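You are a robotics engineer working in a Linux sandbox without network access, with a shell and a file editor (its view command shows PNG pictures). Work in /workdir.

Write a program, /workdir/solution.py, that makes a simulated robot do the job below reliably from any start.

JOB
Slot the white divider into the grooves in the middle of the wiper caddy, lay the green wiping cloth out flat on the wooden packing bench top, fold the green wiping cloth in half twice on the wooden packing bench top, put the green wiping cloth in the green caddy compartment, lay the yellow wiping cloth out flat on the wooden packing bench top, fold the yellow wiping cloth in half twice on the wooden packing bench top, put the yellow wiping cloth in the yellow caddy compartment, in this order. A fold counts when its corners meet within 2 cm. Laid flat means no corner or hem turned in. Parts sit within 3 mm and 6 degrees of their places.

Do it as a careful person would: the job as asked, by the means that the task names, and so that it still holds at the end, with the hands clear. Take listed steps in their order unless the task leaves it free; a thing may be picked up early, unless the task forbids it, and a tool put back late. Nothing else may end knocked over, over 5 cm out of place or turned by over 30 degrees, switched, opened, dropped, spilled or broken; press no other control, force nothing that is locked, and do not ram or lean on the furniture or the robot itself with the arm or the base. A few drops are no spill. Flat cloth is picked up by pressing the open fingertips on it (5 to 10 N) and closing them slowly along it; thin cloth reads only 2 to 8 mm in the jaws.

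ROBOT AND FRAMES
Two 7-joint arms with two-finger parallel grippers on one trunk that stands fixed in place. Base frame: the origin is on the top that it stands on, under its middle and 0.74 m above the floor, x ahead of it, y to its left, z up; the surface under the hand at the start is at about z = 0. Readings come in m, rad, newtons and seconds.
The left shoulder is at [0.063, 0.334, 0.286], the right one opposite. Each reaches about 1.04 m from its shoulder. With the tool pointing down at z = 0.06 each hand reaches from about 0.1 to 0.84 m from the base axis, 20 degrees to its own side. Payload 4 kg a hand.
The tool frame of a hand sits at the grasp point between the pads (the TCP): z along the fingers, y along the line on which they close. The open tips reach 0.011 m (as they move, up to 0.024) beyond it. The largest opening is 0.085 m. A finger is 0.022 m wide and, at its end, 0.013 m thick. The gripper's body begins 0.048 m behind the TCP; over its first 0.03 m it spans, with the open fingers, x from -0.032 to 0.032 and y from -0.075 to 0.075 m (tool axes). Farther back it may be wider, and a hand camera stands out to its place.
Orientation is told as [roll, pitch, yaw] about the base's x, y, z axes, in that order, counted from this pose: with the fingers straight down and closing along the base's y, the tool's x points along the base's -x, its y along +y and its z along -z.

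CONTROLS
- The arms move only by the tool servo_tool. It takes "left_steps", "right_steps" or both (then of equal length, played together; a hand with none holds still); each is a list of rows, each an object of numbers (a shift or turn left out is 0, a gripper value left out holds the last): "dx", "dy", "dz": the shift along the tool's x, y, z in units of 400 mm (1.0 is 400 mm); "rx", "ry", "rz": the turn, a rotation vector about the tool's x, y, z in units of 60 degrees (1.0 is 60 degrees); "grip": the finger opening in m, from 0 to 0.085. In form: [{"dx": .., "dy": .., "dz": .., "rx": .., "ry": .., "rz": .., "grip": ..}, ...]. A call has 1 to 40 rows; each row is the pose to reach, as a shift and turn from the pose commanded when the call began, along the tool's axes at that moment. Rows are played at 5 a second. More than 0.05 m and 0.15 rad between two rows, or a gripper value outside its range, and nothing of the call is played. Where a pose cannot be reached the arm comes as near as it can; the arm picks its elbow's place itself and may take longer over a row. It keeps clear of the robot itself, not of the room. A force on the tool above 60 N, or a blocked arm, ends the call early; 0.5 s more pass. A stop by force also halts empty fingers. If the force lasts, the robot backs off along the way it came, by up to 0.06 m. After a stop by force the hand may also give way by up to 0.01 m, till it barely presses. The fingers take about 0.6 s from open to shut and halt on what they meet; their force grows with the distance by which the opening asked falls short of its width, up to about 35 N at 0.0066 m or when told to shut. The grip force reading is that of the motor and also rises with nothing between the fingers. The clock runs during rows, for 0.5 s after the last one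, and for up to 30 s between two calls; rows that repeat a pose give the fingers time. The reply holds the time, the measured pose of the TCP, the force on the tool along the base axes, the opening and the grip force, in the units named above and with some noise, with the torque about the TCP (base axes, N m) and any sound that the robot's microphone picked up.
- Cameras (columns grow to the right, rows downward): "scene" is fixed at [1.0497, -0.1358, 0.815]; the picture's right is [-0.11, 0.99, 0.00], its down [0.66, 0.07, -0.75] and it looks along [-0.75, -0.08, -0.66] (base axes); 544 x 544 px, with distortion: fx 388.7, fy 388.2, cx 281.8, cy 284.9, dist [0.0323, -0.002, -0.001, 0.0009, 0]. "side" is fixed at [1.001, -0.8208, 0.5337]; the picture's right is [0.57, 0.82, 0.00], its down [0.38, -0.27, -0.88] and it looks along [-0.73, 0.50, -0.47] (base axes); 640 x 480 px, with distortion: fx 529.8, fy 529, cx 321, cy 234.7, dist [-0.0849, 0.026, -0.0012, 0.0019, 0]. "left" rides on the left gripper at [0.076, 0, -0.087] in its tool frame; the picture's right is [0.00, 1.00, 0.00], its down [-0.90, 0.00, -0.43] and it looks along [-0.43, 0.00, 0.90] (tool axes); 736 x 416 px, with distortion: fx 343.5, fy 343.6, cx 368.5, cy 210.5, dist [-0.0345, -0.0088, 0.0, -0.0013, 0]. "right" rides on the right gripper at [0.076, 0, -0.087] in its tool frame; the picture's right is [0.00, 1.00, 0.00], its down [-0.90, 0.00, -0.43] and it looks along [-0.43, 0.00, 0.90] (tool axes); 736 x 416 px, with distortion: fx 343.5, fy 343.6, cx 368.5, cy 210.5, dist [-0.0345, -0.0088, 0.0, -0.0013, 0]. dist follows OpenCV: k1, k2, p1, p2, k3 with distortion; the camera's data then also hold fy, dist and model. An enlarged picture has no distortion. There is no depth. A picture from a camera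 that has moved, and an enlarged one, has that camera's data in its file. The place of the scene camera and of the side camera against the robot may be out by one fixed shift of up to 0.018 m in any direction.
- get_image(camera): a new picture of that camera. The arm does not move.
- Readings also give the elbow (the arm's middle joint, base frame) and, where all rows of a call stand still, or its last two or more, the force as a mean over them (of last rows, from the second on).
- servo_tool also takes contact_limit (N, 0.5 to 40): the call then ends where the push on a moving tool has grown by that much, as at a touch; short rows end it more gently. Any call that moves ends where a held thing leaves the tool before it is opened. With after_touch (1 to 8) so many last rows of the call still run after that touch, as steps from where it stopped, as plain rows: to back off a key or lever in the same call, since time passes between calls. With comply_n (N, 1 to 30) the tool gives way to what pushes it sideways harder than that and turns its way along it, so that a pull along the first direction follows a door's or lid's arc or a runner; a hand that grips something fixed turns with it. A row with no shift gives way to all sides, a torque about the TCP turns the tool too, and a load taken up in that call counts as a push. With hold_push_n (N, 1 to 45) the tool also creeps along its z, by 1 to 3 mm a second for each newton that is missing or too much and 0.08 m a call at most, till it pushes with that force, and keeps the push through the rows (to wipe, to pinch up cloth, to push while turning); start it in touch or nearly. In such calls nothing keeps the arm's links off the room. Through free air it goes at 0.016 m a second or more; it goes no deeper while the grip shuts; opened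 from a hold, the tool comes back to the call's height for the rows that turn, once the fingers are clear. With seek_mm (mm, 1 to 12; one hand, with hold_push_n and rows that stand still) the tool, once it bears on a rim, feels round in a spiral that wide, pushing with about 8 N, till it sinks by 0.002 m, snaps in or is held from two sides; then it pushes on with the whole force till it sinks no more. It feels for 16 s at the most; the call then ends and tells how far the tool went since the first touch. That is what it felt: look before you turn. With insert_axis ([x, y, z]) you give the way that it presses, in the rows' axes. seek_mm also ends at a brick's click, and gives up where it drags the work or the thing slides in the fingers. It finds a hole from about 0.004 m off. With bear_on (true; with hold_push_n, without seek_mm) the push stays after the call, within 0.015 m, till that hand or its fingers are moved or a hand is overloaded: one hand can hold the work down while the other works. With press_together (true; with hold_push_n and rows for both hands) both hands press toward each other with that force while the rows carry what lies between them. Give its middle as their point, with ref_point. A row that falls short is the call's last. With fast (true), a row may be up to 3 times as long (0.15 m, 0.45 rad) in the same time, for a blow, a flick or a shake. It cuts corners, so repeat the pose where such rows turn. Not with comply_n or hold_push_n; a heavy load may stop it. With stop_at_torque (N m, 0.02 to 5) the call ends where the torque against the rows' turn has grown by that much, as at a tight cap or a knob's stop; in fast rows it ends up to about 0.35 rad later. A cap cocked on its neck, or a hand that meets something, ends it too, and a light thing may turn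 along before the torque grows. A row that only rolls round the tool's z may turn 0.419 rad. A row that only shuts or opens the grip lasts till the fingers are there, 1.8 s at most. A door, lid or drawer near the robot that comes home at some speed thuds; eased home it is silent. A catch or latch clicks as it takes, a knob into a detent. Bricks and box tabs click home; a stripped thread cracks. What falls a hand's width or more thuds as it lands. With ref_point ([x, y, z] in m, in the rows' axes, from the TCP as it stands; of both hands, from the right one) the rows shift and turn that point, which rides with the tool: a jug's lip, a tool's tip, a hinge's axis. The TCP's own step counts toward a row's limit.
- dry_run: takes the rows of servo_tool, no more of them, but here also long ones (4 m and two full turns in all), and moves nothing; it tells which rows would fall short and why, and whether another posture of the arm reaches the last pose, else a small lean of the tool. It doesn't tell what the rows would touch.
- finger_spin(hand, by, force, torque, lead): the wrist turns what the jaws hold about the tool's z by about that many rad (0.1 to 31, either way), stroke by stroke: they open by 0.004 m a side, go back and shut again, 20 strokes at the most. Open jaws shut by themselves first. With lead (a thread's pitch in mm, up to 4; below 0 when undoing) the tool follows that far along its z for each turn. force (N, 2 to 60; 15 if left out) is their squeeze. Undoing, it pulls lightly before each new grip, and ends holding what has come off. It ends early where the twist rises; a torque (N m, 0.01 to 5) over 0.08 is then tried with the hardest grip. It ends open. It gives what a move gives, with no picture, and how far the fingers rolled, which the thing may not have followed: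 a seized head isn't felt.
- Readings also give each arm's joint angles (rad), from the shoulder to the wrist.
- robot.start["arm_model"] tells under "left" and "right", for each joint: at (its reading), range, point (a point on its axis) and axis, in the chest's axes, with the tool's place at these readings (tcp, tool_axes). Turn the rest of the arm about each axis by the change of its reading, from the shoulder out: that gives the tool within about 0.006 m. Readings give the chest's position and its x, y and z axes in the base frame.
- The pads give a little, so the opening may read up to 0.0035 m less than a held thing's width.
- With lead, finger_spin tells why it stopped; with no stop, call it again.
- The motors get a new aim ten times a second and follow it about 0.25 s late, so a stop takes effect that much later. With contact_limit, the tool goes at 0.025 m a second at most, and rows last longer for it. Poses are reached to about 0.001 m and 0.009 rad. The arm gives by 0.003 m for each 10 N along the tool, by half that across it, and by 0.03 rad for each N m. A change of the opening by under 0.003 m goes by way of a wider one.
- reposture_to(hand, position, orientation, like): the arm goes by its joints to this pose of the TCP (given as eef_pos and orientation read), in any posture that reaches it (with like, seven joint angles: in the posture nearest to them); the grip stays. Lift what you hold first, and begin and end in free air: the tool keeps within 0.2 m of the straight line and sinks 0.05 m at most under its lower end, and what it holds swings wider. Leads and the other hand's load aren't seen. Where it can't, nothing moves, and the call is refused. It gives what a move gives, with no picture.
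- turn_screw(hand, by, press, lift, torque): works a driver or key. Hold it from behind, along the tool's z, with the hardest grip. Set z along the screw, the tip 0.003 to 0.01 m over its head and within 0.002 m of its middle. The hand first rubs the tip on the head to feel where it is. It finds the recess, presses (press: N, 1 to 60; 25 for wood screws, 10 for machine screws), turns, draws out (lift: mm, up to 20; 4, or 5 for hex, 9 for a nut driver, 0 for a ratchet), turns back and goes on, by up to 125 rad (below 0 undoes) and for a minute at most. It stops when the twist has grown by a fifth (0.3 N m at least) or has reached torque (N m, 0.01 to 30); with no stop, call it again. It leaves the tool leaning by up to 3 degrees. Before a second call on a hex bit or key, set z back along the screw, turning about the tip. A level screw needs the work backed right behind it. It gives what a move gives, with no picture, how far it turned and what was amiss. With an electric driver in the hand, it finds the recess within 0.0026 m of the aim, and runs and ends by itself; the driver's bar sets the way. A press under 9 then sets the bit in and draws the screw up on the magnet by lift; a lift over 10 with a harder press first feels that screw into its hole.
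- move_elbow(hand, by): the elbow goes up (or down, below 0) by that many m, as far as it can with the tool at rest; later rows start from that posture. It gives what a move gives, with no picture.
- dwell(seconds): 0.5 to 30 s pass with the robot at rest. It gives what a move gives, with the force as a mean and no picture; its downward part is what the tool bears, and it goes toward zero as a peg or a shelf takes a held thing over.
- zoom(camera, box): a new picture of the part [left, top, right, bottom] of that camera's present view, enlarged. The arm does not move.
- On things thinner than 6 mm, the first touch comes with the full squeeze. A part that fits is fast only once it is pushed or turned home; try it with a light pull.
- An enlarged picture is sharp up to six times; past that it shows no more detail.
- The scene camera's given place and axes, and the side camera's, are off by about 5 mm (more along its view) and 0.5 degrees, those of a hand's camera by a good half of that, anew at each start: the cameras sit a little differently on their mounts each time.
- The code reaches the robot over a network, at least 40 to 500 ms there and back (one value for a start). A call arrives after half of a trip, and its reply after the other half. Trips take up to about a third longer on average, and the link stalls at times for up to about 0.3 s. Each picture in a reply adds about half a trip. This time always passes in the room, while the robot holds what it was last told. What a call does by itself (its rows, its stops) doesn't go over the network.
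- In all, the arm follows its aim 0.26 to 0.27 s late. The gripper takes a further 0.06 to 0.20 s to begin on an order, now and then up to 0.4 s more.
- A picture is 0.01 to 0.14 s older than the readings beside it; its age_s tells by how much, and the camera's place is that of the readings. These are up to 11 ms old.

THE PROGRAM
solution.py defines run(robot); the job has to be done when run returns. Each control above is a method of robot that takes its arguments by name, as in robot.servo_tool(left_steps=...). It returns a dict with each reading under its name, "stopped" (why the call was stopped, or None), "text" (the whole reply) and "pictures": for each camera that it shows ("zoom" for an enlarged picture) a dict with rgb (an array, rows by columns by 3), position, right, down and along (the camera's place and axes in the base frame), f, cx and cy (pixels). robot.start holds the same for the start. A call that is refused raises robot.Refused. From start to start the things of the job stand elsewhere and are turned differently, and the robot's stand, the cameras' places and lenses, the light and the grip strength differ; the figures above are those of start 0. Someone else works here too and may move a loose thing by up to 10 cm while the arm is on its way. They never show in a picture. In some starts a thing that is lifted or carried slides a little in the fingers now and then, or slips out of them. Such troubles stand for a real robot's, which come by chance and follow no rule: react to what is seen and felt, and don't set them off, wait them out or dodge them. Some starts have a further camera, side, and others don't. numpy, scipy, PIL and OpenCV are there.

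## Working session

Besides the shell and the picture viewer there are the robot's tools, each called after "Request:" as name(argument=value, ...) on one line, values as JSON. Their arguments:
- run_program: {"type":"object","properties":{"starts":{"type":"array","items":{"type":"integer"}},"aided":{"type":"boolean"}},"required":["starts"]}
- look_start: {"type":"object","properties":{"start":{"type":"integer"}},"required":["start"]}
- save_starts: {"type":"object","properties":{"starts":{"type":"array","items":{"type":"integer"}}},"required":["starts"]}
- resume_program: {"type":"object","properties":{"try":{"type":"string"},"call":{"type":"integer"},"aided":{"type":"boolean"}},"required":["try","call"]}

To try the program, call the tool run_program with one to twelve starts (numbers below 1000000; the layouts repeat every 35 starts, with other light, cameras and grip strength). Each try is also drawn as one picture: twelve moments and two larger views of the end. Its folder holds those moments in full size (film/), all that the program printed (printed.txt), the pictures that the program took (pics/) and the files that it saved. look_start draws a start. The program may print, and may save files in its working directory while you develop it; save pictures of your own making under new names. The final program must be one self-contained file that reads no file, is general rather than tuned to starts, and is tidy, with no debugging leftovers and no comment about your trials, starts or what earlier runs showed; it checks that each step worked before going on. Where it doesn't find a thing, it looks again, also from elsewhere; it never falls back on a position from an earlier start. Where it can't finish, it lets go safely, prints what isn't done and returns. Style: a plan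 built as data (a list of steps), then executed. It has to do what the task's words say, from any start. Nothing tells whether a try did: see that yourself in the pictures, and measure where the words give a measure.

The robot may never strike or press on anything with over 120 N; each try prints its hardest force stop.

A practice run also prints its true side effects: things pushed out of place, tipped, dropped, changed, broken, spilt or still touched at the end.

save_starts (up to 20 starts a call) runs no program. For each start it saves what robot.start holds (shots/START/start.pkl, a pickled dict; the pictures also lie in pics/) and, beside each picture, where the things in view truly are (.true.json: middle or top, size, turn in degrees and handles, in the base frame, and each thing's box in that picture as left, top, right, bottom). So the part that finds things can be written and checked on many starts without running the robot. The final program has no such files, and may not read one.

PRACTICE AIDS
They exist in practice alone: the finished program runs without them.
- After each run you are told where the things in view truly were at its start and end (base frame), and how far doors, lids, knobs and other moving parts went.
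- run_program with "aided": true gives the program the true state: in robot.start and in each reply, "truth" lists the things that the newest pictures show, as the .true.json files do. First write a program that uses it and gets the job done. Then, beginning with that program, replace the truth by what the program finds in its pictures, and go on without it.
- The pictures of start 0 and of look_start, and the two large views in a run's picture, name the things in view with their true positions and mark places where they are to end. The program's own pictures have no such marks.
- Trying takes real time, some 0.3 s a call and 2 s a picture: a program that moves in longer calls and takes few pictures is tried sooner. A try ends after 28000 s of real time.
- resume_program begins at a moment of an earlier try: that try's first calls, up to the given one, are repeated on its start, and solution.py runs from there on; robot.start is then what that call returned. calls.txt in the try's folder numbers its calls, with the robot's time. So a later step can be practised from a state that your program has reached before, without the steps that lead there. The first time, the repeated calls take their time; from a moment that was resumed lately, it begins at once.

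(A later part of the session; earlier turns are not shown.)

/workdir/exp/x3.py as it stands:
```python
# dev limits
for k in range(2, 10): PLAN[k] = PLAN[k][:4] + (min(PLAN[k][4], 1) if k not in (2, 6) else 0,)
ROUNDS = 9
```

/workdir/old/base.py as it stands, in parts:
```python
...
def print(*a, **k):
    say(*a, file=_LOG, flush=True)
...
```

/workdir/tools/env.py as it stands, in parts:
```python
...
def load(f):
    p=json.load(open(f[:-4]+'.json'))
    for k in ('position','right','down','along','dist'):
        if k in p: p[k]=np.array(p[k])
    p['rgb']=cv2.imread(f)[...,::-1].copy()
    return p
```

```bash
cd /workdir; cat src/b_vision.py
```

```text
# ---------------------------------------------------------------- pictures

def camera_axes(pic):
    return np.array([pic[k] for k in ("right", "down", "along")])


def project(pic, points):
    x, y, depth = np.moveaxis((np.asarray(points, float) - pic["position"]) @ camera_axes(pic).T, -1, 0)
    x, y = x / np.maximum(depth, 1e-3), y / np.maximum(depth, 1e-3)
    k1, k2, p1, p2, k3 = pic.get("dist", np.zeros(5))
    r2 = np.minimum(x * x + y * y, 2.5)
    k = 1 + r2 * (k1 + r2 * (k2 + r2 * k3))
    x, y = x * k + 2 * p1 * x * y + p2 * (r2 + 2 * x * x), y * k + p1 * (r2 + 2 * y * y) + 2 * p2 * x * y
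    return np.stack([pic["cx"] + pic["f"] * x, pic["cy"] + pic.get("fy", pic["f"]) * y], -1)


def chroma(rgb):
    r, g, b = np.moveaxis(np.log(rgb.astype(np.float32) + 4), -1, 0)
    return np.stack([g - r, g - b], -1)


def warmth(rgb):
    return chroma(rgb) @ [-1, 1]


def colour_mask(rgb, colour):
    over_red, over_blue = np.moveaxis(chroma(cv2.GaussianBlur(rgb, (0, 0), 0.7)), -1, 0)
    if colour == "green":
        return (over_red > 0.172) & (over_blue > 0.05)
    return (over_blue + 0.8 * over_red > 0.4) & (over_blue > 0.42) & (over_red < 0.17)


def largest(mask):
    labels, n = ndimage.label(mask)
    return labels == 1 + np.argmax(np.bincount(labels.ravel())[1:]) if n else mask


def outline_of(mask, place, step):
    """The anticlockwise outline of a mask, in points that are one step apart."""
    c = max(cv2.findContours(mask.astype(np.uint8), cv2.RETR_EXTERNAL, cv2.CHAIN_APPROX_NONE)[0], key=len)[:, 0]
    c = place(ndimage.gaussian_filter1d(c.astype(float), 1.0, axis=0, mode="wrap"))
    c = c if cross(c, np.roll(c, -1, 0)).sum() > 0 else c[::-1]
    c = np.vstack([c, c[:1]])
    s = np.r_[0, np.cumsum(np.linalg.norm(np.diff(c, axis=0), axis=1))]
    return np.stack([np.interp(np.arange(0, s[-1], step), s, column) for column in c.T], 1)


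def turning(outline, span):
    """How far an outline turns left within `span` points before and after each of its points."""
    a, b = outline - np.roll(outline, span, 0), np.roll(outline, -span, 0) - outline
    return np.arctan2(cross(a, b), (a * b).sum(1))


def fit_line(points):
    """The middle, the direction from first to last, and the scatter."""
    middle = points.mean(0)
    u = np.linalg.svd(points - middle, full_matrices=False)[2][0]
    u = u if u @ (points[-1] - points[0]) > 0 else -u
    return middle, u, float(np.sqrt(np.mean(cross(points - middle, u) ** 2)))


class Map:
    """A picture redrawn as a map of a level plane. Its columns count along `angle`, its rows a quarter turn left."""

    def __init__(self, pic, centre, z, half, step=0.001, angle=0.0):
        self.centre, self.step = np.array(centre[:2], float), step
        self.axes = np.array([along(angle), along(angle + np.pi / 2)])
        self.middle = np.round(np.broadcast_to(half, 2) / step)
        self.xy = self.place(np.stack(np.meshgrid(*(np.arange(2 * n + 1) for n in self.middle)), -1))
        u = project(pic, np.dstack([self.xy, np.full(self.xy.shape[:2], z)])).astype(np.float32)
        self.seen = ((u > 1) & (u < np.array(pic["rgb"].shape[1::-1]) - 2)).all(-1)
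        self.rgb = cv2.remap(pic["rgb"], u[..., 0], u[..., 1], cv2.INTER_LINEAR)

    def place(self, cells):
        return self.centre + (cells - self.middle) * self.step @ self.axes

    def sample(self, image, xy):
        cells = (np.asarray(xy) - self.centre) @ self.axes.T / self.step + self.middle
        return ndimage.map_coordinates(image.astype(np.float32), [cells[..., 1], cells[..., 0]], order=1, mode="nearest")

    def mean(self, image, size, shift=(0, 0)):
        """For each cell, the mean of the image over a box of that size that lies that far from the cell."""
        box = cv2.blur(image.astype(np.float32), tuple(int(round(s / self.step)) | 1 for s in size))
        return ndimage.shift(box, -np.round(np.array(shift[::-1]) / self.step), order=0)


def best_match(pic, centre, z, half, score):
    """The best (value, place, angle) of a score that is worked out on maps turned every way."""
    found = []
    for angle in np.radians(np.arange(-90, 90, 5)):
        m = Map(pic, centre, z, half, 0.003, angle)
        values = score(m)
        cell = np.unravel_index(values.argmax(), values.shape)
        found.append((float(values[cell]), m.xy[cell], angle))
    return max(found, key=lambda f: f[0])


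# ---------------------------------------------------------------- bench, caddy and divider

def white_balance(pic, centre):
    """Gains that give the bench top its usual colour."""
    m = Map(pic, centre, 0, (0.18, 0.3), 0.004)
    tints = chroma(m.rgb)[m.seen & (warmth(m.rgb) > 0.2)]
    mode = np.median(tints, 0)
    for _ in range(5):
        mode = tints[np.linalg.norm(tints - mode, axis=1) < 0.1].mean(0)
    red, blue = np.exp(mode - WOOD)
    return np.array([red, 1, blue]) / max(red, 1, blue)


def bench_share(pic, centre):
    """How much of a cloth's room about that place shows bare bench."""
    m = Map(pic, centre, 0, SIDE / 2 + 0.02, 0.004)
    return float(((warmth(m.rgb) > 0.1) & m.seen).mean())


def front_edge(pic, near):
    """The x at which the bench top ends, ahead of that place."""
    m = Map(pic, near + [0.1, 0], 0, (0.15, 0.025))
    profile = np.median(warmth(m.rgb) * m.seen, 0)
    return m.xy[0, np.nonzero(profile > 0.5 * np.percentile(profile, 75))[0][-1], 0] - 0.008


def caddy_score(m):
    wood = (np.linalg.norm(chroma(cv2.blur(m.rgb, (3, 3))) - WOOD, axis=-1) < 0.15) & m.seen
    inside = m.mean(m.seen & ~wood, CADDY - 0.02)
    flanks = [m.mean(wood, (CADDY[0], 0.012), (0, s * (CADDY[1] / 2 + 0.02))) for s in (1, -1)]
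    ends = [m.mean(wood, (0.009, CADDY[1]), (s * (CADDY[0] / 2 + 0.012), 0)) for s in (1, -1)]
    return inside * (0.7 * np.minimum(*flanks) + 0.15 * sum(ends))


def measure_caddy(pic, centre, angle):
    """The middle and direction of the rim's outline, in a picture taken from above its middle."""
    across = np.arange(0.02, -0.02, -0.00025)
    places = np.r_[-0.16:-0.03:0.02, 0.04:0.17:0.02]

    def edge(m, axis, sign, where):
        warm, found = warmth(m.rgb), []
        for t in where:
            xy = (m.centre + m.axes[axis] * sign * (CADDY[axis] / 2 + across[:, None, None])
                  + m.axes[1 - axis] * (t + np.arange(-4, 5)[:, None] * 0.001))
            fall = -ndimage.gaussian_filter1d(m.sample(warm, xy).mean(1), 3, order=1)
            k = int(np.clip(fall.argmax(), 8, len(fall) - 9))
            weight = np.maximum(fall[k - 8:k + 9] - 0.3 * fall[k], 0)
            found.append(sign * (across[k - 8:k + 9] @ weight / (weight.sum() + 1e-9)))
        return np.array(found)

    for _ in range(3):
        m = Map(pic, centre, RIM, CADDY / 2 + 0.03, 0.0005, angle)
        sides = (edge(m, 1, 1, places) + edge(m, 1, -1, places)) / 2
        ends = [np.median(edge(m, 0, s, (-0.074, -0.066, 0.066, 0.074))) for s in (1, -1)]
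        slope = np.median((sides[7:] - sides[:7]) / (places[7:] - places[:7]))
        centre = m.centre + m.axes[0] * np.mean(ends) + m.axes[1] * np.median(sides - slope * places)
        angle += slope
    return centre, angle


def label_side(pic, centre, angle, colour):
    """+1 or -1: the half of the caddy, along its direction, whose floor has a label of that colour."""
    m = Map(pic, centre, 0.004, CADDY / 2 - 0.015, 0.002, angle)
    over_red, over_blue = np.moveaxis(chroma(m.rgb), -1, 0)
    label = (over_blue > 0.18) & ((over_red > 0.2) == (colour == "green"))
    side = np.sign((m.xy[label] - centre) @ m.axes[0]).sum()
    if abs(side) < 50:
        raise Trouble(f"the {colour} compartment was not found")
    return np.sign(side)


def whiteness(m):
    return m.rgb.min(-1).astype(np.float32) * m.seen


def divider_score(m):
    white = whiteness(m)
    lift = m.mean(white, (0.03, 0.008)) - np.maximum(*(m.mean(white, (0.03, 0.009), (0, s)) for s in (-0.036, 0.036)))
    parts = [m.mean(lift, (0, 0), (s, 0)) for s in (-0.06, -0.03, 0, 0.03, 0.06)]
    beyond = np.maximum(*(m.mean(lift, (0, 0), (s, 0)) for s in (-0.125, 0.125)))
    return (np.min(parts, 0) + np.mean(parts, 0) - np.maximum(beyond, 0)) / 2


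def measure_divider(pic, centre, angle, z=DIVIDER[2]):
    """The middle, direction, length and width of the divider's top face."""
    m = Map(pic, centre, z, (0.13, 0.06), 0.0005, angle)
    white = cv2.GaussianBlur(whiteness(m), (0, 0), 1)
    top = np.percentile(white[100:141, 160:361], 80)
    points = m.xy[largest(ndimage.binary_opening(white > (top + np.median(white)) / 2, iterations=3))]
    if len(points) < 500:
        return centre, angle, 0.0, 0.0
    centre, u, _ = fit_line(points)
    s, t = (points - centre) @ u, cross(u, points - centre)
    ends = np.percentile(s[np.abs(t) <= max(0.0015, np.percentile(np.abs(t), 5))], [0.2, 99.8])
    return centre + u * ends.mean(), heading(u), ends[1] - ends[0], t[np.abs(s) < 0.06].std() * np.sqrt(12)


# ---------------------------------------------------------------- cloth

def spot_cloth(pic, centre, colour):
    """Roughly where that cloth lies, or None."""
    m = Map(pic, centre, 0.01, (0.36, 0.6), 0.004)
    mask = largest(ndimage.binary_opening(colour_mask(m.rgb, colour) & m.seen))
    return m.xy[mask].mean(0) if mask.sum() * m.step ** 2 > 0.005 else None


class Site:
    """A place on a cloth's outline, the two ways that lead from it over the cloth, and how unfit it is for a pinch."""

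    def __init__(self, cloth, index, tip, back, ahead, flaw):
        self.index, self.tip, self.back, self.ahead = index, tip, back, ahead
        s, t = np.mgrid[0.005:0.045:0.002, 0.005:0.045:0.002]
        self.flaw = flaw + cloth.map.sample(cloth.shade, tip + s[..., None] * back + t[..., None] * ahead).std() / 0.05

    def ways(self, sense):
        """The way along the outline in that sense, and the way square to it into the cloth."""
        u = self.ahead if sense > 0 else self.back
        return u, sense * np.array([-u[1], u[0]])


class Lying:
    """A cloth seen from above."""

    def __init__(self, pic, colour, centre, z):
        self.pic, self.colour, self.z = pic, colour, z
        m = self.map = Map(pic, centre, z, 0.3)
        self.mask = ndimage.binary_fill_holes(largest(ndimage.binary_opening(colour_mask(m.rgb, colour) & m.seen)))
        self.area = self.mask.sum() * m.step ** 2
        self.found = self.area > 0.005
        if not self.found:
            return
        self.whole = not (self.mask & ~ndimage.binary_erosion(m.seen, iterations=3)).any()
        self.centre = m.xy[self.mask].mean(0)
        self.outline = outline_of(self.mask, m.place, m.step)
        self.shade = cv2.GaussianBlur(np.log(m.rgb.astype(np.float32) + 4).mean(-1), (0, 0), 1.5)
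        self.bend = turning(self.outline, 8)
        vertices = (self.bend == ndimage.maximum_filter1d(self.bend, 17, mode="wrap")) & (self.bend > 0.6)
        self.corners = sorted(map(self.corner, np.nonzero(vertices)[0]), key=lambda c: c.flaw)
        wood = (warmth(cv2.blur(m.rgb, (5, 5))) > 0.1) & ~colour_mask(m.rgb, "yellow")
        self.room = ndimage.distance_transform_edt(ndimage.binary_closing(wood | self.mask, iterations=3)) * m.step

    def room_at(self, xy):
        """How far the nearest thing is that is neither bench top nor this cloth."""
        return float(self.map.sample(self.room, [xy])[0])

    def line(self, index, sense, first, last):
        return fit_line(self.outline[(index + sense * np.arange(first, last)) % len(self.outline)])

    def corner(self, index):
        (a, back, wavy_a), (b, ahead, wavy_b) = self.line(index, -1, 4, 40), self.line(index, 1, 4, 40)
        tip = a + back * cross(b - a, ahead) / (cross(back, ahead) + 1e-12)
        blunt = distance(tip, self.outline[index])
        skew = abs(np.degrees(np.arccos(np.clip(back @ ahead, -1, 1))) - 90)
        flaw = skew / 12 + (wavy_a + wavy_b) / 0.0015 + min(blunt, 0.02) / 0.005
        return Site(self, index, tip if blunt < 0.008 else self.outline[index], back, ahead, flaw)

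    def edge(self, index, sense):
        """A site on the outline from which a straight piece of it runs on in that sense."""
        _, u, wavy = self.line(index, sense, 0, 36)
        return Site(self, index, self.outline[index], *(sense * np.array([-u[1], u[0]]), u)[::sense], 0.8 + wavy / 0.00075)

    def hems(self):
        """(flaw, end, end) for smooth stretches of hem that start at a corner. An end is its place and its two ways."""
        found, count = [], len(self.outline)
        tangent = np.roll(self.outline, -10, 0) - np.roll(self.outline, 10, 0)
        inward = tangent[:, ::-1] * (-1, 1) / np.linalg.norm(tangent, axis=1, keepdims=True)
        band = self.outline[:, None] + inward[:, None] * np.arange(0.005, 0.03, 0.003)[:, None]
        rolled = self.map.sample(self.shade, band).std(1) / 0.025
        for a in self.corners[:4]:
            for sense in (1, -1):
                run = (a.index + sense * np.arange(round(1.08 * SIDE / self.map.step))) % count
                kinks = np.nonzero(np.abs(self.bend[run[22:]]) > 0.55)[0]
                run = run[:kinks[0] + 34] if len(kinks) else run
                sites = [(k, self.edge(run[k], -sense)) for k in range(134, len(run) - 10, 6)]
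                sites += [(k, b) for b in self.corners for k in np.nonzero(run == b.index)[0] if k > 134]
                for k, b in sites:
                    ends, span = [(a.tip, *a.ways(sense)), (b.tip, *b.ways(-sense))], distance(a.tip, b.tip)
                    skew = np.arccos(np.clip(-ends[0][1] @ ends[1][1], -1, 1))
                    flaw = 0.8 * a.flaw + 0.5 * b.flaw + np.median(rolled[run[:k]]) + skew / 0.5 + abs(span - SIDE) / 0.045
                    found.append((flaw, *ends))
        return sorted(found, key=lambda f: f[0])

    def box(self):
        """The middle, the axes (the first one nearest to x) and the size of the rectangle that the outline follows."""
        angle = wrap(np.radians(cv2.minAreaRect(self.outline.astype(np.float32))[2]), np.pi / 2)
        axes = np.array([along(angle), along(angle + np.pi / 2)])
        low, high = np.percentile(self.outline @ axes.T, [8, 92], axis=0)
        return (low + high) / 2 @ axes, axes, high - low

    def misfit(self):
        """How far the outline strays from that rectangle, and how far it stays from the rectangle's corners."""
        centre, axes, size = self.box()
        points = (self.outline - centre) @ axes.T
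        stray = np.abs((np.abs(points) - size / 2).max(1)).max()
        return stray, max(np.linalg.norm(points - size / 2 * (a, b), axis=1).min() for a in (1, -1) for b in (1, -1))

    def overhang(self, size):
        """How far apart the corners are by the size of a cloth that was folded to that size, its fold toward the robot.
        The longer half sticks out by half of their distance, and a half that lies askew by all of it."""
        centre, axes, seen = self.box()
        x, y = ((self.outline - centre) @ axes.T).T
        longer, wider = x.max() + seen[0] / 2 - size[0], np.ptp(y[x > seen[0] / 2 - 0.04]) - size[1]
        return float(np.hypot(2 * max(longer - 0.003, 0), max(wider - 0.002, 0)))

    def corner_gap(self, way):
        """How far apart the layers' corners show in the outline, at the two corners of a folded cloth that lie that way."""
        centre, axes, size = self.box()
        m = Map(self.pic, centre, self.z, size.max() / 2 + 0.05, 0.0004)
        outline = outline_of(largest(ndimage.binary_opening(colour_mask(m.rgb, self.colour) & m.seen)), m.place, m.step)
        bend = turning(outline, 5)
        tips = outline[(bend == ndimage.maximum_filter1d(bend, 9, mode="wrap")) & (bend > 0.55)]
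        corners = sorted((centre + size / 2 * (a, b) @ axes for a in (1, -1) for b in (1, -1)), key=lambda c: -c @ way)
        groups = [tips[np.linalg.norm(tips - corner, axis=1) < 0.045] for corner in corners[:2]]
        self.dev_tips = np.vstack(groups)  # dev
        return max(max((distance(a, b) for a in group for b in group), default=SIDE) for group in groups)

    def tips(self):
        """(shortfall, place, way out) for each corner of a squarish cloth: by how much it stays behind the lines of its hems."""
        centre, axes, size = self.box()
        found = []
        for signs in ((1, 1), (1, -1), (-1, 1), (-1, -1)):
            way = unit(signs @ axes)
            index = int(np.argmin(np.linalg.norm(self.outline - centre - size / 2 * signs @ axes, axis=1)))
            (a, u, _), (b, v, _) = self.line(index, -1, 14, 44), self.line(index, 1, 14, 44)
            tip = a + u * cross(b - a, v) / (cross(u, v) + 1e-12)
            found.append((float(np.linalg.norm(self.outline - tip, axis=1).min()), self.outline[index], way))
        return sorted(found, key=lambda f: -f[0])

    def creases(self):
        """The shading by creases and lumps, cell by cell."""
        inner = ndimage.binary_erosion(self.mask, iterations=6).astype(np.float32)
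        level = cv2.GaussianBlur(self.shade * inner, (0, 0), 20) / (cv2.GaussianBlur(inner, (0, 0), 20) + 1e-6)
        return (self.shade - level) * inner

    def relief(self):
        return float(np.percentile(np.abs(self.creases())[self.mask], 99.8))

    def lump(self):
        """The place of the strongest crease, and the way across it that leads off the cloth."""
        creases = self.creases()
        strength = cv2.GaussianBlur(creases ** 2, (0, 0), 6)
        place = self.map.xy[np.unravel_index(strength.argmax(), strength.shape)]
        near = ndimage.binary_erosion(self.mask, iterations=8) & (np.linalg.norm(self.map.xy - place, axis=-1) < 0.025)
        slopes = np.stack(np.gradient(cv2.GaussianBlur(creases, (0, 0), 1.5))[::-1], -1)[near]
        way = np.linalg.eigh(slopes.T @ slopes)[1][:, 1]
        return place, way * np.sign(way @ (place - self.centre))
```

```bash
cd /workdir; cat /tmp/xh.py; cat tools/var.sh tools/build.sh; cat /tmp/x3.py
```

```text
def setup(robot, caddy=(0.345, 0.315), work=(0.4, 0.04), side=-1, edge=0.552, where=None):
    job = Job(robot); job.place_caddy(np.array(caddy), 0.0); job.edge = edge; job.work = np.array(work); job.side = side
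    job.half = {"green": 1, "yellow": -1}
    for h in HANDS:
        job.bot.gains[h] = white_balance(job.bot.picture(h), job.bot.aim[h].p[:2] * (0.8, 0.5))
    job.where["green"] = job.work if where is None else np.array(where)
    return job
def gaps(bot, tag):
    note(bot, "gaps", tag, bot.gap("left"), bot.last["left_finger_force"])
def cview(bot, xy, z=0.006, tag="c", half=0.07):
    m = Map(bot.picture("left"), xy, z, half, half / 200)
    keep(np.ascontiguousarray(m.rgb[..., ::-1].transpose(1, 0, 2)[::-1, ::-1]), tag)
def strip(robot, skew):
    global SKEW
    SKEW = skew
    job = setup(robot); job.lay_flat("green")
    with suppress(Trouble): job.fold_once("green")
    return job
def tries(job, trials):
    bot = job.bot
    centre, (u, v), size = job.view.box()
    for k in trials:
        k = dict(k); note(bot, "gaps TRIAL", k)
        way = k.pop("sense", 1) * job.side * v; bite = k.pop("bite", 0.04); opening = bite + 0.013
        rim = centre - way * size[1] / 2 + k.pop("du", 0) * u
        snap(bot, "end", [*(rim + 0.045 * u), 0.002], 0.035, cam="scene")
        with suppress(Trouble):
            job.clasp(rim, way, bite, k.pop("tilt", 0.052))
        p = bot.aim["left"]; g0 = bot.gap("left"); gaps(bot, "off")
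        snap(bot, "up", p.p + (0.03, 0, 0.01), 0.07, cam="scene")
        bot.play({"left": [(Pose(at(p.p[:2] - way * (gap - g0) * 0.42, 0.002 - shortfall(gap)), p.yaw, way * 0.02), gap if gap > g0 else 0) for gap in (g0, *np.linspace(0.012, opening, 8), opening)]})
        bot.rise(0.07, "left")
        cview(bot, centre - way * 0.1 + (0.02, 0), 0.002)
def go(robot):
    job = setup(robot); job.lay_flat("green"); job.fold_once("green"); job.fold_again("green"); job.half["green"] = -1; job.stow("green")
def start(robot):
    job = setup(robot, where=(0.45, 0.04)); job.look("green", 0.0034, 0.36); return job
def make_room(job):
    bot = job.bot
    p = Pose((0.375, 0.36, 0.1), np.pi)
    bot.move({"left": (p, 0)}, {"left": p.to((0.345, 0.37, 0.02))}, {"left": p.to((0.345, 0.43, 0.02))}, {"left": p.to((0.345, 0.41, 0.12))}, step=0.035)
    bot.shut.clear(); job.place_caddy(job.caddy + (0, 0.04), 0.0)
def clasp2(job, rim, inward, bite=0.04, t0=0.0019, t1=0.0028, push=8, creep=0.45, target=0.0, watch=False, clear=0.01):
    bot = job.bot; opening = bite + clear
    def tilt(gap): return np.interp(gap, [0.01, 0.7 * bite, bite], [t1, 0.0022, t0]) / (np.clip(gap, 0.01, bite) + 0.008)
    def moment(): return float(cross(inward, np.array(bot.last["left_moment"][:2])))
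    spot = rim + inward * (bite - opening / 2)
    g = Pose(at(spot, 0.002), jaw_yaw("left", spot, heading(inward), np.pi), 0.0021 / (opening + 0.008) * inward)
    job.approach({"left": g}, opening)
    bot.play({"left": [(bot.aim["left"].by(-0.004 * UP), opening)] * 7}, hold_push_n=push)
    m = moment(); fix = -(m - target) / 12.5
    note(bot, "gaps m", r3(m), "lean", round(bot.aim["left"].lean @ inward, 4), "cmd", round(g.lean @ inward, 4))
    p = bot.aim["left"]; base = p.lean - g.lean + fix * inward
    stages = (*np.linspace(opening, 0, round(opening / 0.004) + 1)[1:], 0)
    rows = [(Pose(p.p + at(inward * (opening - max(gap, 0.004)) * creep), p.yaw, base + tilt(gap) * inward), gap) for gap in stages]
    if watch:
        z = p.p[2]; prev = p
        for a, b in ((0, 4), (4, 6), (6, 8), (8, 10), (10, 99)):
            now = bot.aim["left"]; part = [(Pose(now.p + r.p - prev.p, now.yaw, now.lean + r.lean - prev.lean), gap) for r, gap in rows[a:b]]
            bot.play({"left": part + part[-1:] * 2}, hold_push_n=push); prev = rows[a:b][-1][0]
            note(bot, "gaps w", bot.gap("left"), bot.last["left_finger_force"], "lean", r3(bot.aim["left"].lean @ inward), "share", r3(moment() / bot.last["left_ft_force"][2] / (bot.gap("left") / 2 + 0.004)))
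            own(bot, "left", "w")
    else:
        bot.play({"left": rows}, hold_push_n=push)
    bot.move({"left": (bot.aim["left"], 0)}, hold=1)
    gaps(bot, "clasp")
def tries(job, trials):
    bot = job.bot
    centre, (u, v), size = job.view.box()
    for k in trials:
        k = dict(k); note(bot, "gaps TRIAL", k)
        sense = k.pop("sense", 1)
        way = sense * job.side * v if sense else -u; bite = k.get("bite", 0.04); opening = bite + 0.013
        rim = centre - way * size[abs(sense)] / 2 + k.pop("du", 0) * u + k.pop("dv", 0) * v
        clasp2(job, rim, way, **k)
        own(bot, "left", "clasp")
        p = bot.aim["left"]; p = Pose(p.p, p.yaw)
        bot.move({"left": p.by(0.015 * UP)}, {"left": p.by(at(0.008 * way, 0.03))}, step=0.02, hold=2)
        g0 = bot.gap("left"); gaps(bot, "off"); own(bot, "left", "lift")
        snap(bot, "up", p.p + (0.03, 0, 0.01), 0.08, cam="scene")
        bot.move({"left": p.by(0.01 * UP)}, step=0.02)
        bot.play({"left": [(Pose(at(p.p[:2] - way * (gap - g0) * 0.42, 0.002 - shortfall(gap)), p.yaw, way * 0.02), gap if gap > g0 else 0) for gap in (g0, *np.linspace(0.012, opening, 6))]})
        bot.rise(0.07, "left")
def go2(robot, half=1):
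    job = start(robot); make_room(job)
    with suppress(Trouble): job.fold_again("green")
    job.half["green"] = half; job.stow("green")
def diag(job, sense=1, **k):
    bot = job.bot
    centre, (u, v), size = job.view.box()
    way = sense * job.side * v; opening = k.get("bite", 0.04) + 0.012
    clasp2(job, centre - way * size[1] / 2, way, **k)
    p = bot.aim["left"]
    for dz in (0.001, 0.001, 0.001, 0.002, 0.004, 0.01):
        bot.move({"left": (bot.aim["left"].by(dz * UP), 0)}, hold=3); note(bot, "gaps", round(bot.aim["left"].p[2], 4), bot.gap("left"), bot.last["left_finger_force"], bot.last["left_ft_force"][2])
    own(bot, "left", "lift"); g0 = bot.gap("left")
    bot.move({"left": p.by(0.01 * UP)}, step=0.02)
    bot.play({"left": [(Pose(at(p.p[:2] - way * (gap - g0) * 0.42, 0.002 - shortfall(gap)), p.yaw, way * 0.02), gap if gap > g0 else 0) for gap in (g0, *np.linspace(0.012, opening, 6))]})
    bot.rise(0.09, "left")
def deep(job, sense=1, bite=0.068, shots=True, **k):
    bot = job.bot
    middle, (u, v), size = job.view.box()
    way = sense * job.side * v; reach = size[1] / 2 - bite
    clasp2(job, middle - way * size[1] / 2, way, bite, **k); own(bot, "left", "clasp")
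    bot.move({"left": Pose(bot.aim["left"].p + 0.012 * UP, bot.aim["left"].yaw)}, hold=1); gaps(bot, "off")
    job.arc(middle, way, [(s * reach, z * reach) for s, z in ((-0.95, 0.2), (-0.75, 0.52), (-0.35, 0.86), (0.1, 0.95))]); gaps(bot, "apex")
    snap(bot, "apex", [*middle, 0.04], 0.12, cam="scene")
    job.arc(middle, way, [(0.55 * reach, 0.68 * reach), (0.92 * reach, 0.03), (1.02 * reach, 0.012)]); gaps(bot, "placed"); own(bot, "left", "placed")
    bot.play({"left": [(bot.aim["left"].by(at(way * (gap - 0.006) / 2)), gap) for gap in (0.014, 0.022, 0.03, 0.04, 0.04)]}); own(bot, "left", "open")
    bot.move(*({"left": bot.aim["left"].by(at(way * s, z))} for s, z in ((0.02, 0.003), (bite, 0.01), (bite + 0.01, 0.12))), step=0.02)
    job.where["green"] = middle + way * SIDE / 4
    job.stack_gap("green", way)
#!/bin/bash
# var.sh lib 'python body of _run'
cd /workdir; cat $1 > /tmp/xv.py; echo "def _run(robot): $2" >> /tmp/xv.py; tools/build.sh /tmp/xv.py
#!/bin/bash
# build.sh [extra.py]: dev build ; build.sh final: the tidy file
cd /workdir
if [ "$1" = final ]; then cat src/a_core.py src/b_vision.py src/c_job.py src/d_plan.py | grep -v '# dev$' > solution.py
else cat src/a_core.py src/b_vision.py src/c_job.py src/d_plan.py src/z_dev.py $1 > solution.py; fi
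python3 -m py_compile solution.py && (python3 -m pyflakes solution.py 2>/dev/null; true)
python3 tools/names.py $([ "$1" = final ] && echo u)
# dev limits
for k in range(2, 10): PLAN[k] = PLAN[k][:4] + (min(PLAN[k][4], 1) if k not in (2, 6) else 0,)
ROUNDS = 16
_look = Job.look
def _limited(self, *a, **k):
    if self.bot.last["time_s"] > LIMIT: raise SystemError("dev time limit")
    return _look(self, *a, **k)
Job.look = _limited
LIMIT = 900
```

```bash
cd /workdir; cp -r src old/src_0125; cat /tmp/sub.py; python3 - <<'E'
import json,glob
for f in sorted(glob.glob('shots/*/pics/*scene.true.json')+glob.glob('shots/*/*scene.true.json'))[:40]:
    d=json.load(open(f))
    th=d if isinstance(d,list) else d.get('things',d)
    for t in (th if isinstance(th,list) else th.values()):
        if 'bench' in json.dumps(t)[:80] and 'pack' in json.dumps(t)[:80]: print(f[6:12], json.dumps(t)[:200])
E
grep -h "edge" runs/0[3-9]*/log.txt | grep caddy | tail -20 | cut -c1-120
```

```text
def sub(f,a,b,n=1):
    s=open(f).read()
    assert s.count(a)>=1,(f,a)
    assert n==0 or s.count(a)==n,(f,a,s.count(a))
    open(f,'w').write(s.replace(a,b))
def between(f,a,b,new):
    s=open(f).read(); i=s.index(a); j=s.index(b,i) if b else len(s)
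    open(f,'w').write(s[:i]+new+s[j:])
A,B,C,D,Z=[f'/workdir/src/{x}.py' for x in('a_core','b_vision','c_job','d_plan','z_dev')]
0/pics {"name": "wooden packing bench top", "top": [0.17, -0.225, 0.0], "size": [1.23, 0.78], "yaw": -90.0}
1/pics {"name": "wooden packing bench top", "top": [0.17, -0.225, 0.0], "size": [1.23, 0.78], "yaw": -90.0}
10/pic {"name": "wooden packing bench top", "top": [0.17, -0.225, 0.0], "size": [1.23, 0.78], "yaw": -90.0}
11/pic {"name": "wooden packing bench top", "top": [0.17, -0.225, 0.0], "size": [1.23, 0.78], "yaw": -90.0}
12/pic {"name": "wooden packing bench top", "top": [0.17, -0.225, 0.0], "size": [1.23, 0.78], "yaw": -90.0}
13/pic {"name": "wooden packing bench top", "top": [0.17, -0.225, 0.0], "size": [1.23, 0.78], "yaw": -90.0}
14/pic {"name": "wooden packing bench top", "top": [0.17, 0.175, 0.0], "size": [1.23, 0.78], "yaw": -90.0}
15/pic {"name": "wooden packing bench top", "top": [0.17, -0.225, 0.0], "size": [1.23, 0.78], "yaw": -90.0}
16/pic {"name": "wooden packing bench top", "top": [0.17, -0.225, 0.0], "size": [1.23, 0.78], "yaw": -90.0}
17/pic {"name": "wooden packing bench top", "top": [0.17, -0.225, 0.0], "size": [1.23, 0.78], "yaw": -90.0}
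18/pic {"name": "wooden packing bench top", "top": [0.17, -0.225, 0.0], "size": [1.23, 0.78], "yaw": -90.0}
19/pic {"name": "wooden packing bench top", "top": [0.17, -0.225, 0.0], "size": [1.23, 0.78], "yaw": -90.0}
2/pics {"name": "wooden packing bench top", "top": [0.17, -0.225, 0.0], "size": [1.23, 0.78], "yaw": -90.0}
20/pic {"name": "wooden packing bench top", "top": [0.17, -0.225, 0.0], "size": [1.23, 0.78], "yaw": -90.0}
21/pic {"name": "wooden packing bench top", "top": [0.17, -0.225, 0.0], "size": [1.23, 0.78], "yaw": -90.0}
22/pic {"name": "wooden packing bench top", "top": [0.17, -0.225, 0.0], "size": [1.23, 0.78], "yaw": -90.0}
23/pic {"name": "wooden packing bench top", "top": [0.17, 0.175, 0.0], "size": [1.23, 0.78], "yaw": -90.0}
24/pic {"name": "wooden packing bench top", "top": [0.17, -0.225, 0.0], "size": [1.23, 0.78], "yaw": -90.0}
25/pic {"name": "wooden packing bench top", "top": [0.17, -0.225, 0.0], "size": [1.23, 0.78], "yaw": -90.0}
26/pic {"name": "wooden packing bench top", "top": [0.17, 0.175, 0.0], "size": [1.23, 0.78], "yaw": -90.0}
27/pic {"name": "wooden packing bench top", "top": [0.17, -0.225, 0.0], "size": [1.23, 0.78], "yaw": -90.0}
28/pic {"name": "wooden packing bench top", "top": [0.17, -0.225, 0.0], "size": [1.23, 0.78], "yaw": -90.0}
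29/pic {"name": "wooden packing bench top", "top": [0.17, 0.175, 0.0], "size": [1.23, 0.78], "yaw": -90.0}
3/pics {"name": "wooden packing bench top", "top": [0.17, -0.225, 0.0], "size": [1.23, 0.78], "yaw": -90.0}
30/pic {"name": "wooden packing bench top", "top": [0.17, -0.225, 0.0], "size": [1.23, 0.78], "yaw": -90.0}
31/pic {"name": "wooden packing bench top", "top": [0.17, -0.225, 0.0], "size": [1.23, 0.78], "yaw": -90.0}
32/pic {"name": "wooden packing bench top", "top": [0.17, -0.225, 0.0], "size": [1.23, 0.78], "yaw": -90.0}
33/pic {"name": "wooden packing bench top", "top": [0.17, -0.225, 0.0], "size": [1.23, 0.78], "yaw": -90.0}
4/pics {"name": "wooden packing bench top", "top": [0.17, -0.225, 0.0], "size": [1.23, 0.78], "yaw": -90.0}
5/pics {"name": "wooden packing bench top", "top": [0.17, -0.225, 0.0], "size": [1.23, 0.78], "yaw": -90.0}
6/pics {"name": "wooden packing bench top", "top": [0.17, -0.225, 0.0], "size": [1.23, 0.78], "yaw": -90.0}
7/pics {"name": "wooden packing bench top", "top": [0.17, -0.225, 0.0], "size": [1.23, 0.78], "yaw": -90.0}
8/pics {"name": "wooden packing bench top", "top": [0.17, 0.175, 0.0], "size": [1.23, 0.78], "yaw": -90.0}
9/pics {"name": "wooden packing bench top", "top": [0.17, -0.225, 0.0], "size": [1.23, 0.78], "yaw": -90.0}
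[34] caddy [0.345, -0.084] -0.001 edge 0.562 [0.402, 0.191] 0.967 bias {'left': [-0.0, -0.002, -0.0], 'right': [0.003, -
[28] caddy [0.344, 0.316] -0.005 edge 0.557 [0.397, 0.04] 0.967 bias {'left': [-0.0, -0.0, -0.0], 'right': [0.0, 0.001, 
[38] caddy [0.345, 0.314] 0.003 edge 0.559 [0.399, 0.039] 0.963 bias {'left': [-0.002, 0.0, 0.0], 'right': [0.003, -0.00
[28] caddy [0.345, -0.086] 0.001 edge 0.559 [0.399, 0.19] 0.97 bias {'left': [-0.003, 0.001, 0.0], 'right': [-0.001, 0.0
[112] caddy [0.345, -0.079] 0.001 edge 0.56 [0.4, 0.197] 0.972 bias {'left': [-0.003, 0.001, 0.0], 'right': [-0.001, 0.0
[34] caddy [0.345, -0.085] 0.0 edge 0.558 [0.398, 0.19] 0.971 bias {'left': [-0.005, -0.004, -0.001], 'right': [-0.0, 0.
[26] caddy [0.345, -0.086] 0.003 edge 0.561 [0.401, 0.19] 0.972 bias {'left': [-0.0, -0.003, -0.001], 'right': [0.002, 0
[24] caddy [0.345, -0.084] -0.002 edge 0.554 [0.394, 0.191] 0.966 bias {'left': [-0.0, -0.001, -0.0], 'right': [-0.002, 
[27] caddy [0.346, -0.084] 0.001 edge 0.557 [0.397, 0.191] 0.977 bias {'left': [-0.006, 0.0, 0.0], 'right': [-0.005, 0.0
[28] caddy [0.344, 0.316] -0.005 edge 0.557 [0.397, 0.04] 0.967 bias {'left': [0.0, -0.0, -0.0], 'right': [0.001, 0.001,
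[23] caddy [0.346, -0.085] -0.003 edge 0.555 [0.395, 0.191] 0.971 bias {'left': [-0.004, -0.003, -0.001], 'right': [-0.0
[25] caddy [0.345, -0.085] -0.001 edge 0.554 [0.394, 0.191] 0.965 bias {'left': [-0.0, -0.001, -0.0], 'right': [-0.002, 
[39] caddy [0.345, 0.314] 0.003 edge 0.559 [0.399, 0.039] 0.963 bias {'left': [-0.002, 0.0, 0.0], 'right': [0.002, -0.00
[28] caddy [0.346, -0.084] 0.001 edge 0.556 [0.396, 0.191] 0.977 bias {'left': [-0.006, 0.0, 0.0], 'right': [-0.005, 0.0
[24] caddy [0.346, -0.085] -0.003 edge 0.555 [0.395, 0.191] 0.971 bias {'left': [-0.004, -0.003, -0.001], 'right': [-0.0
[25] caddy [0.345, -0.084] -0.001 edge 0.554 [0.394, 0.191] 0.965 bias {'left': [-0.0, -0.001, -0.0], 'right': [-0.002, 
[28] caddy [0.345, -0.085] 0.001 edge 0.558 [0.398, 0.19] 0.97 bias {'left': [-0.004, 0.001, 0.0], 'right': [-0.002, 0.0
[117] caddy [0.345, -0.086] 0.001 edge 0.56 [0.4, 0.189] 0.971 bias {'left': [-0.004, 0.001, 0.0], 'right': [-0.001, 0.0
[28] caddy [0.346, -0.084] 0.001 edge 0.556 [0.396, 0.191] 0.977 bias {'left': [-0.006, 0.0, 0.0], 'right': [-0.005, 0.0
[24] caddy [0.346, -0.085] -0.003 edge 0.555 [0.395, 0.191] 0.971 bias {'left': [-0.004, -0.003, -0.001], 'right': [-0.0
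```

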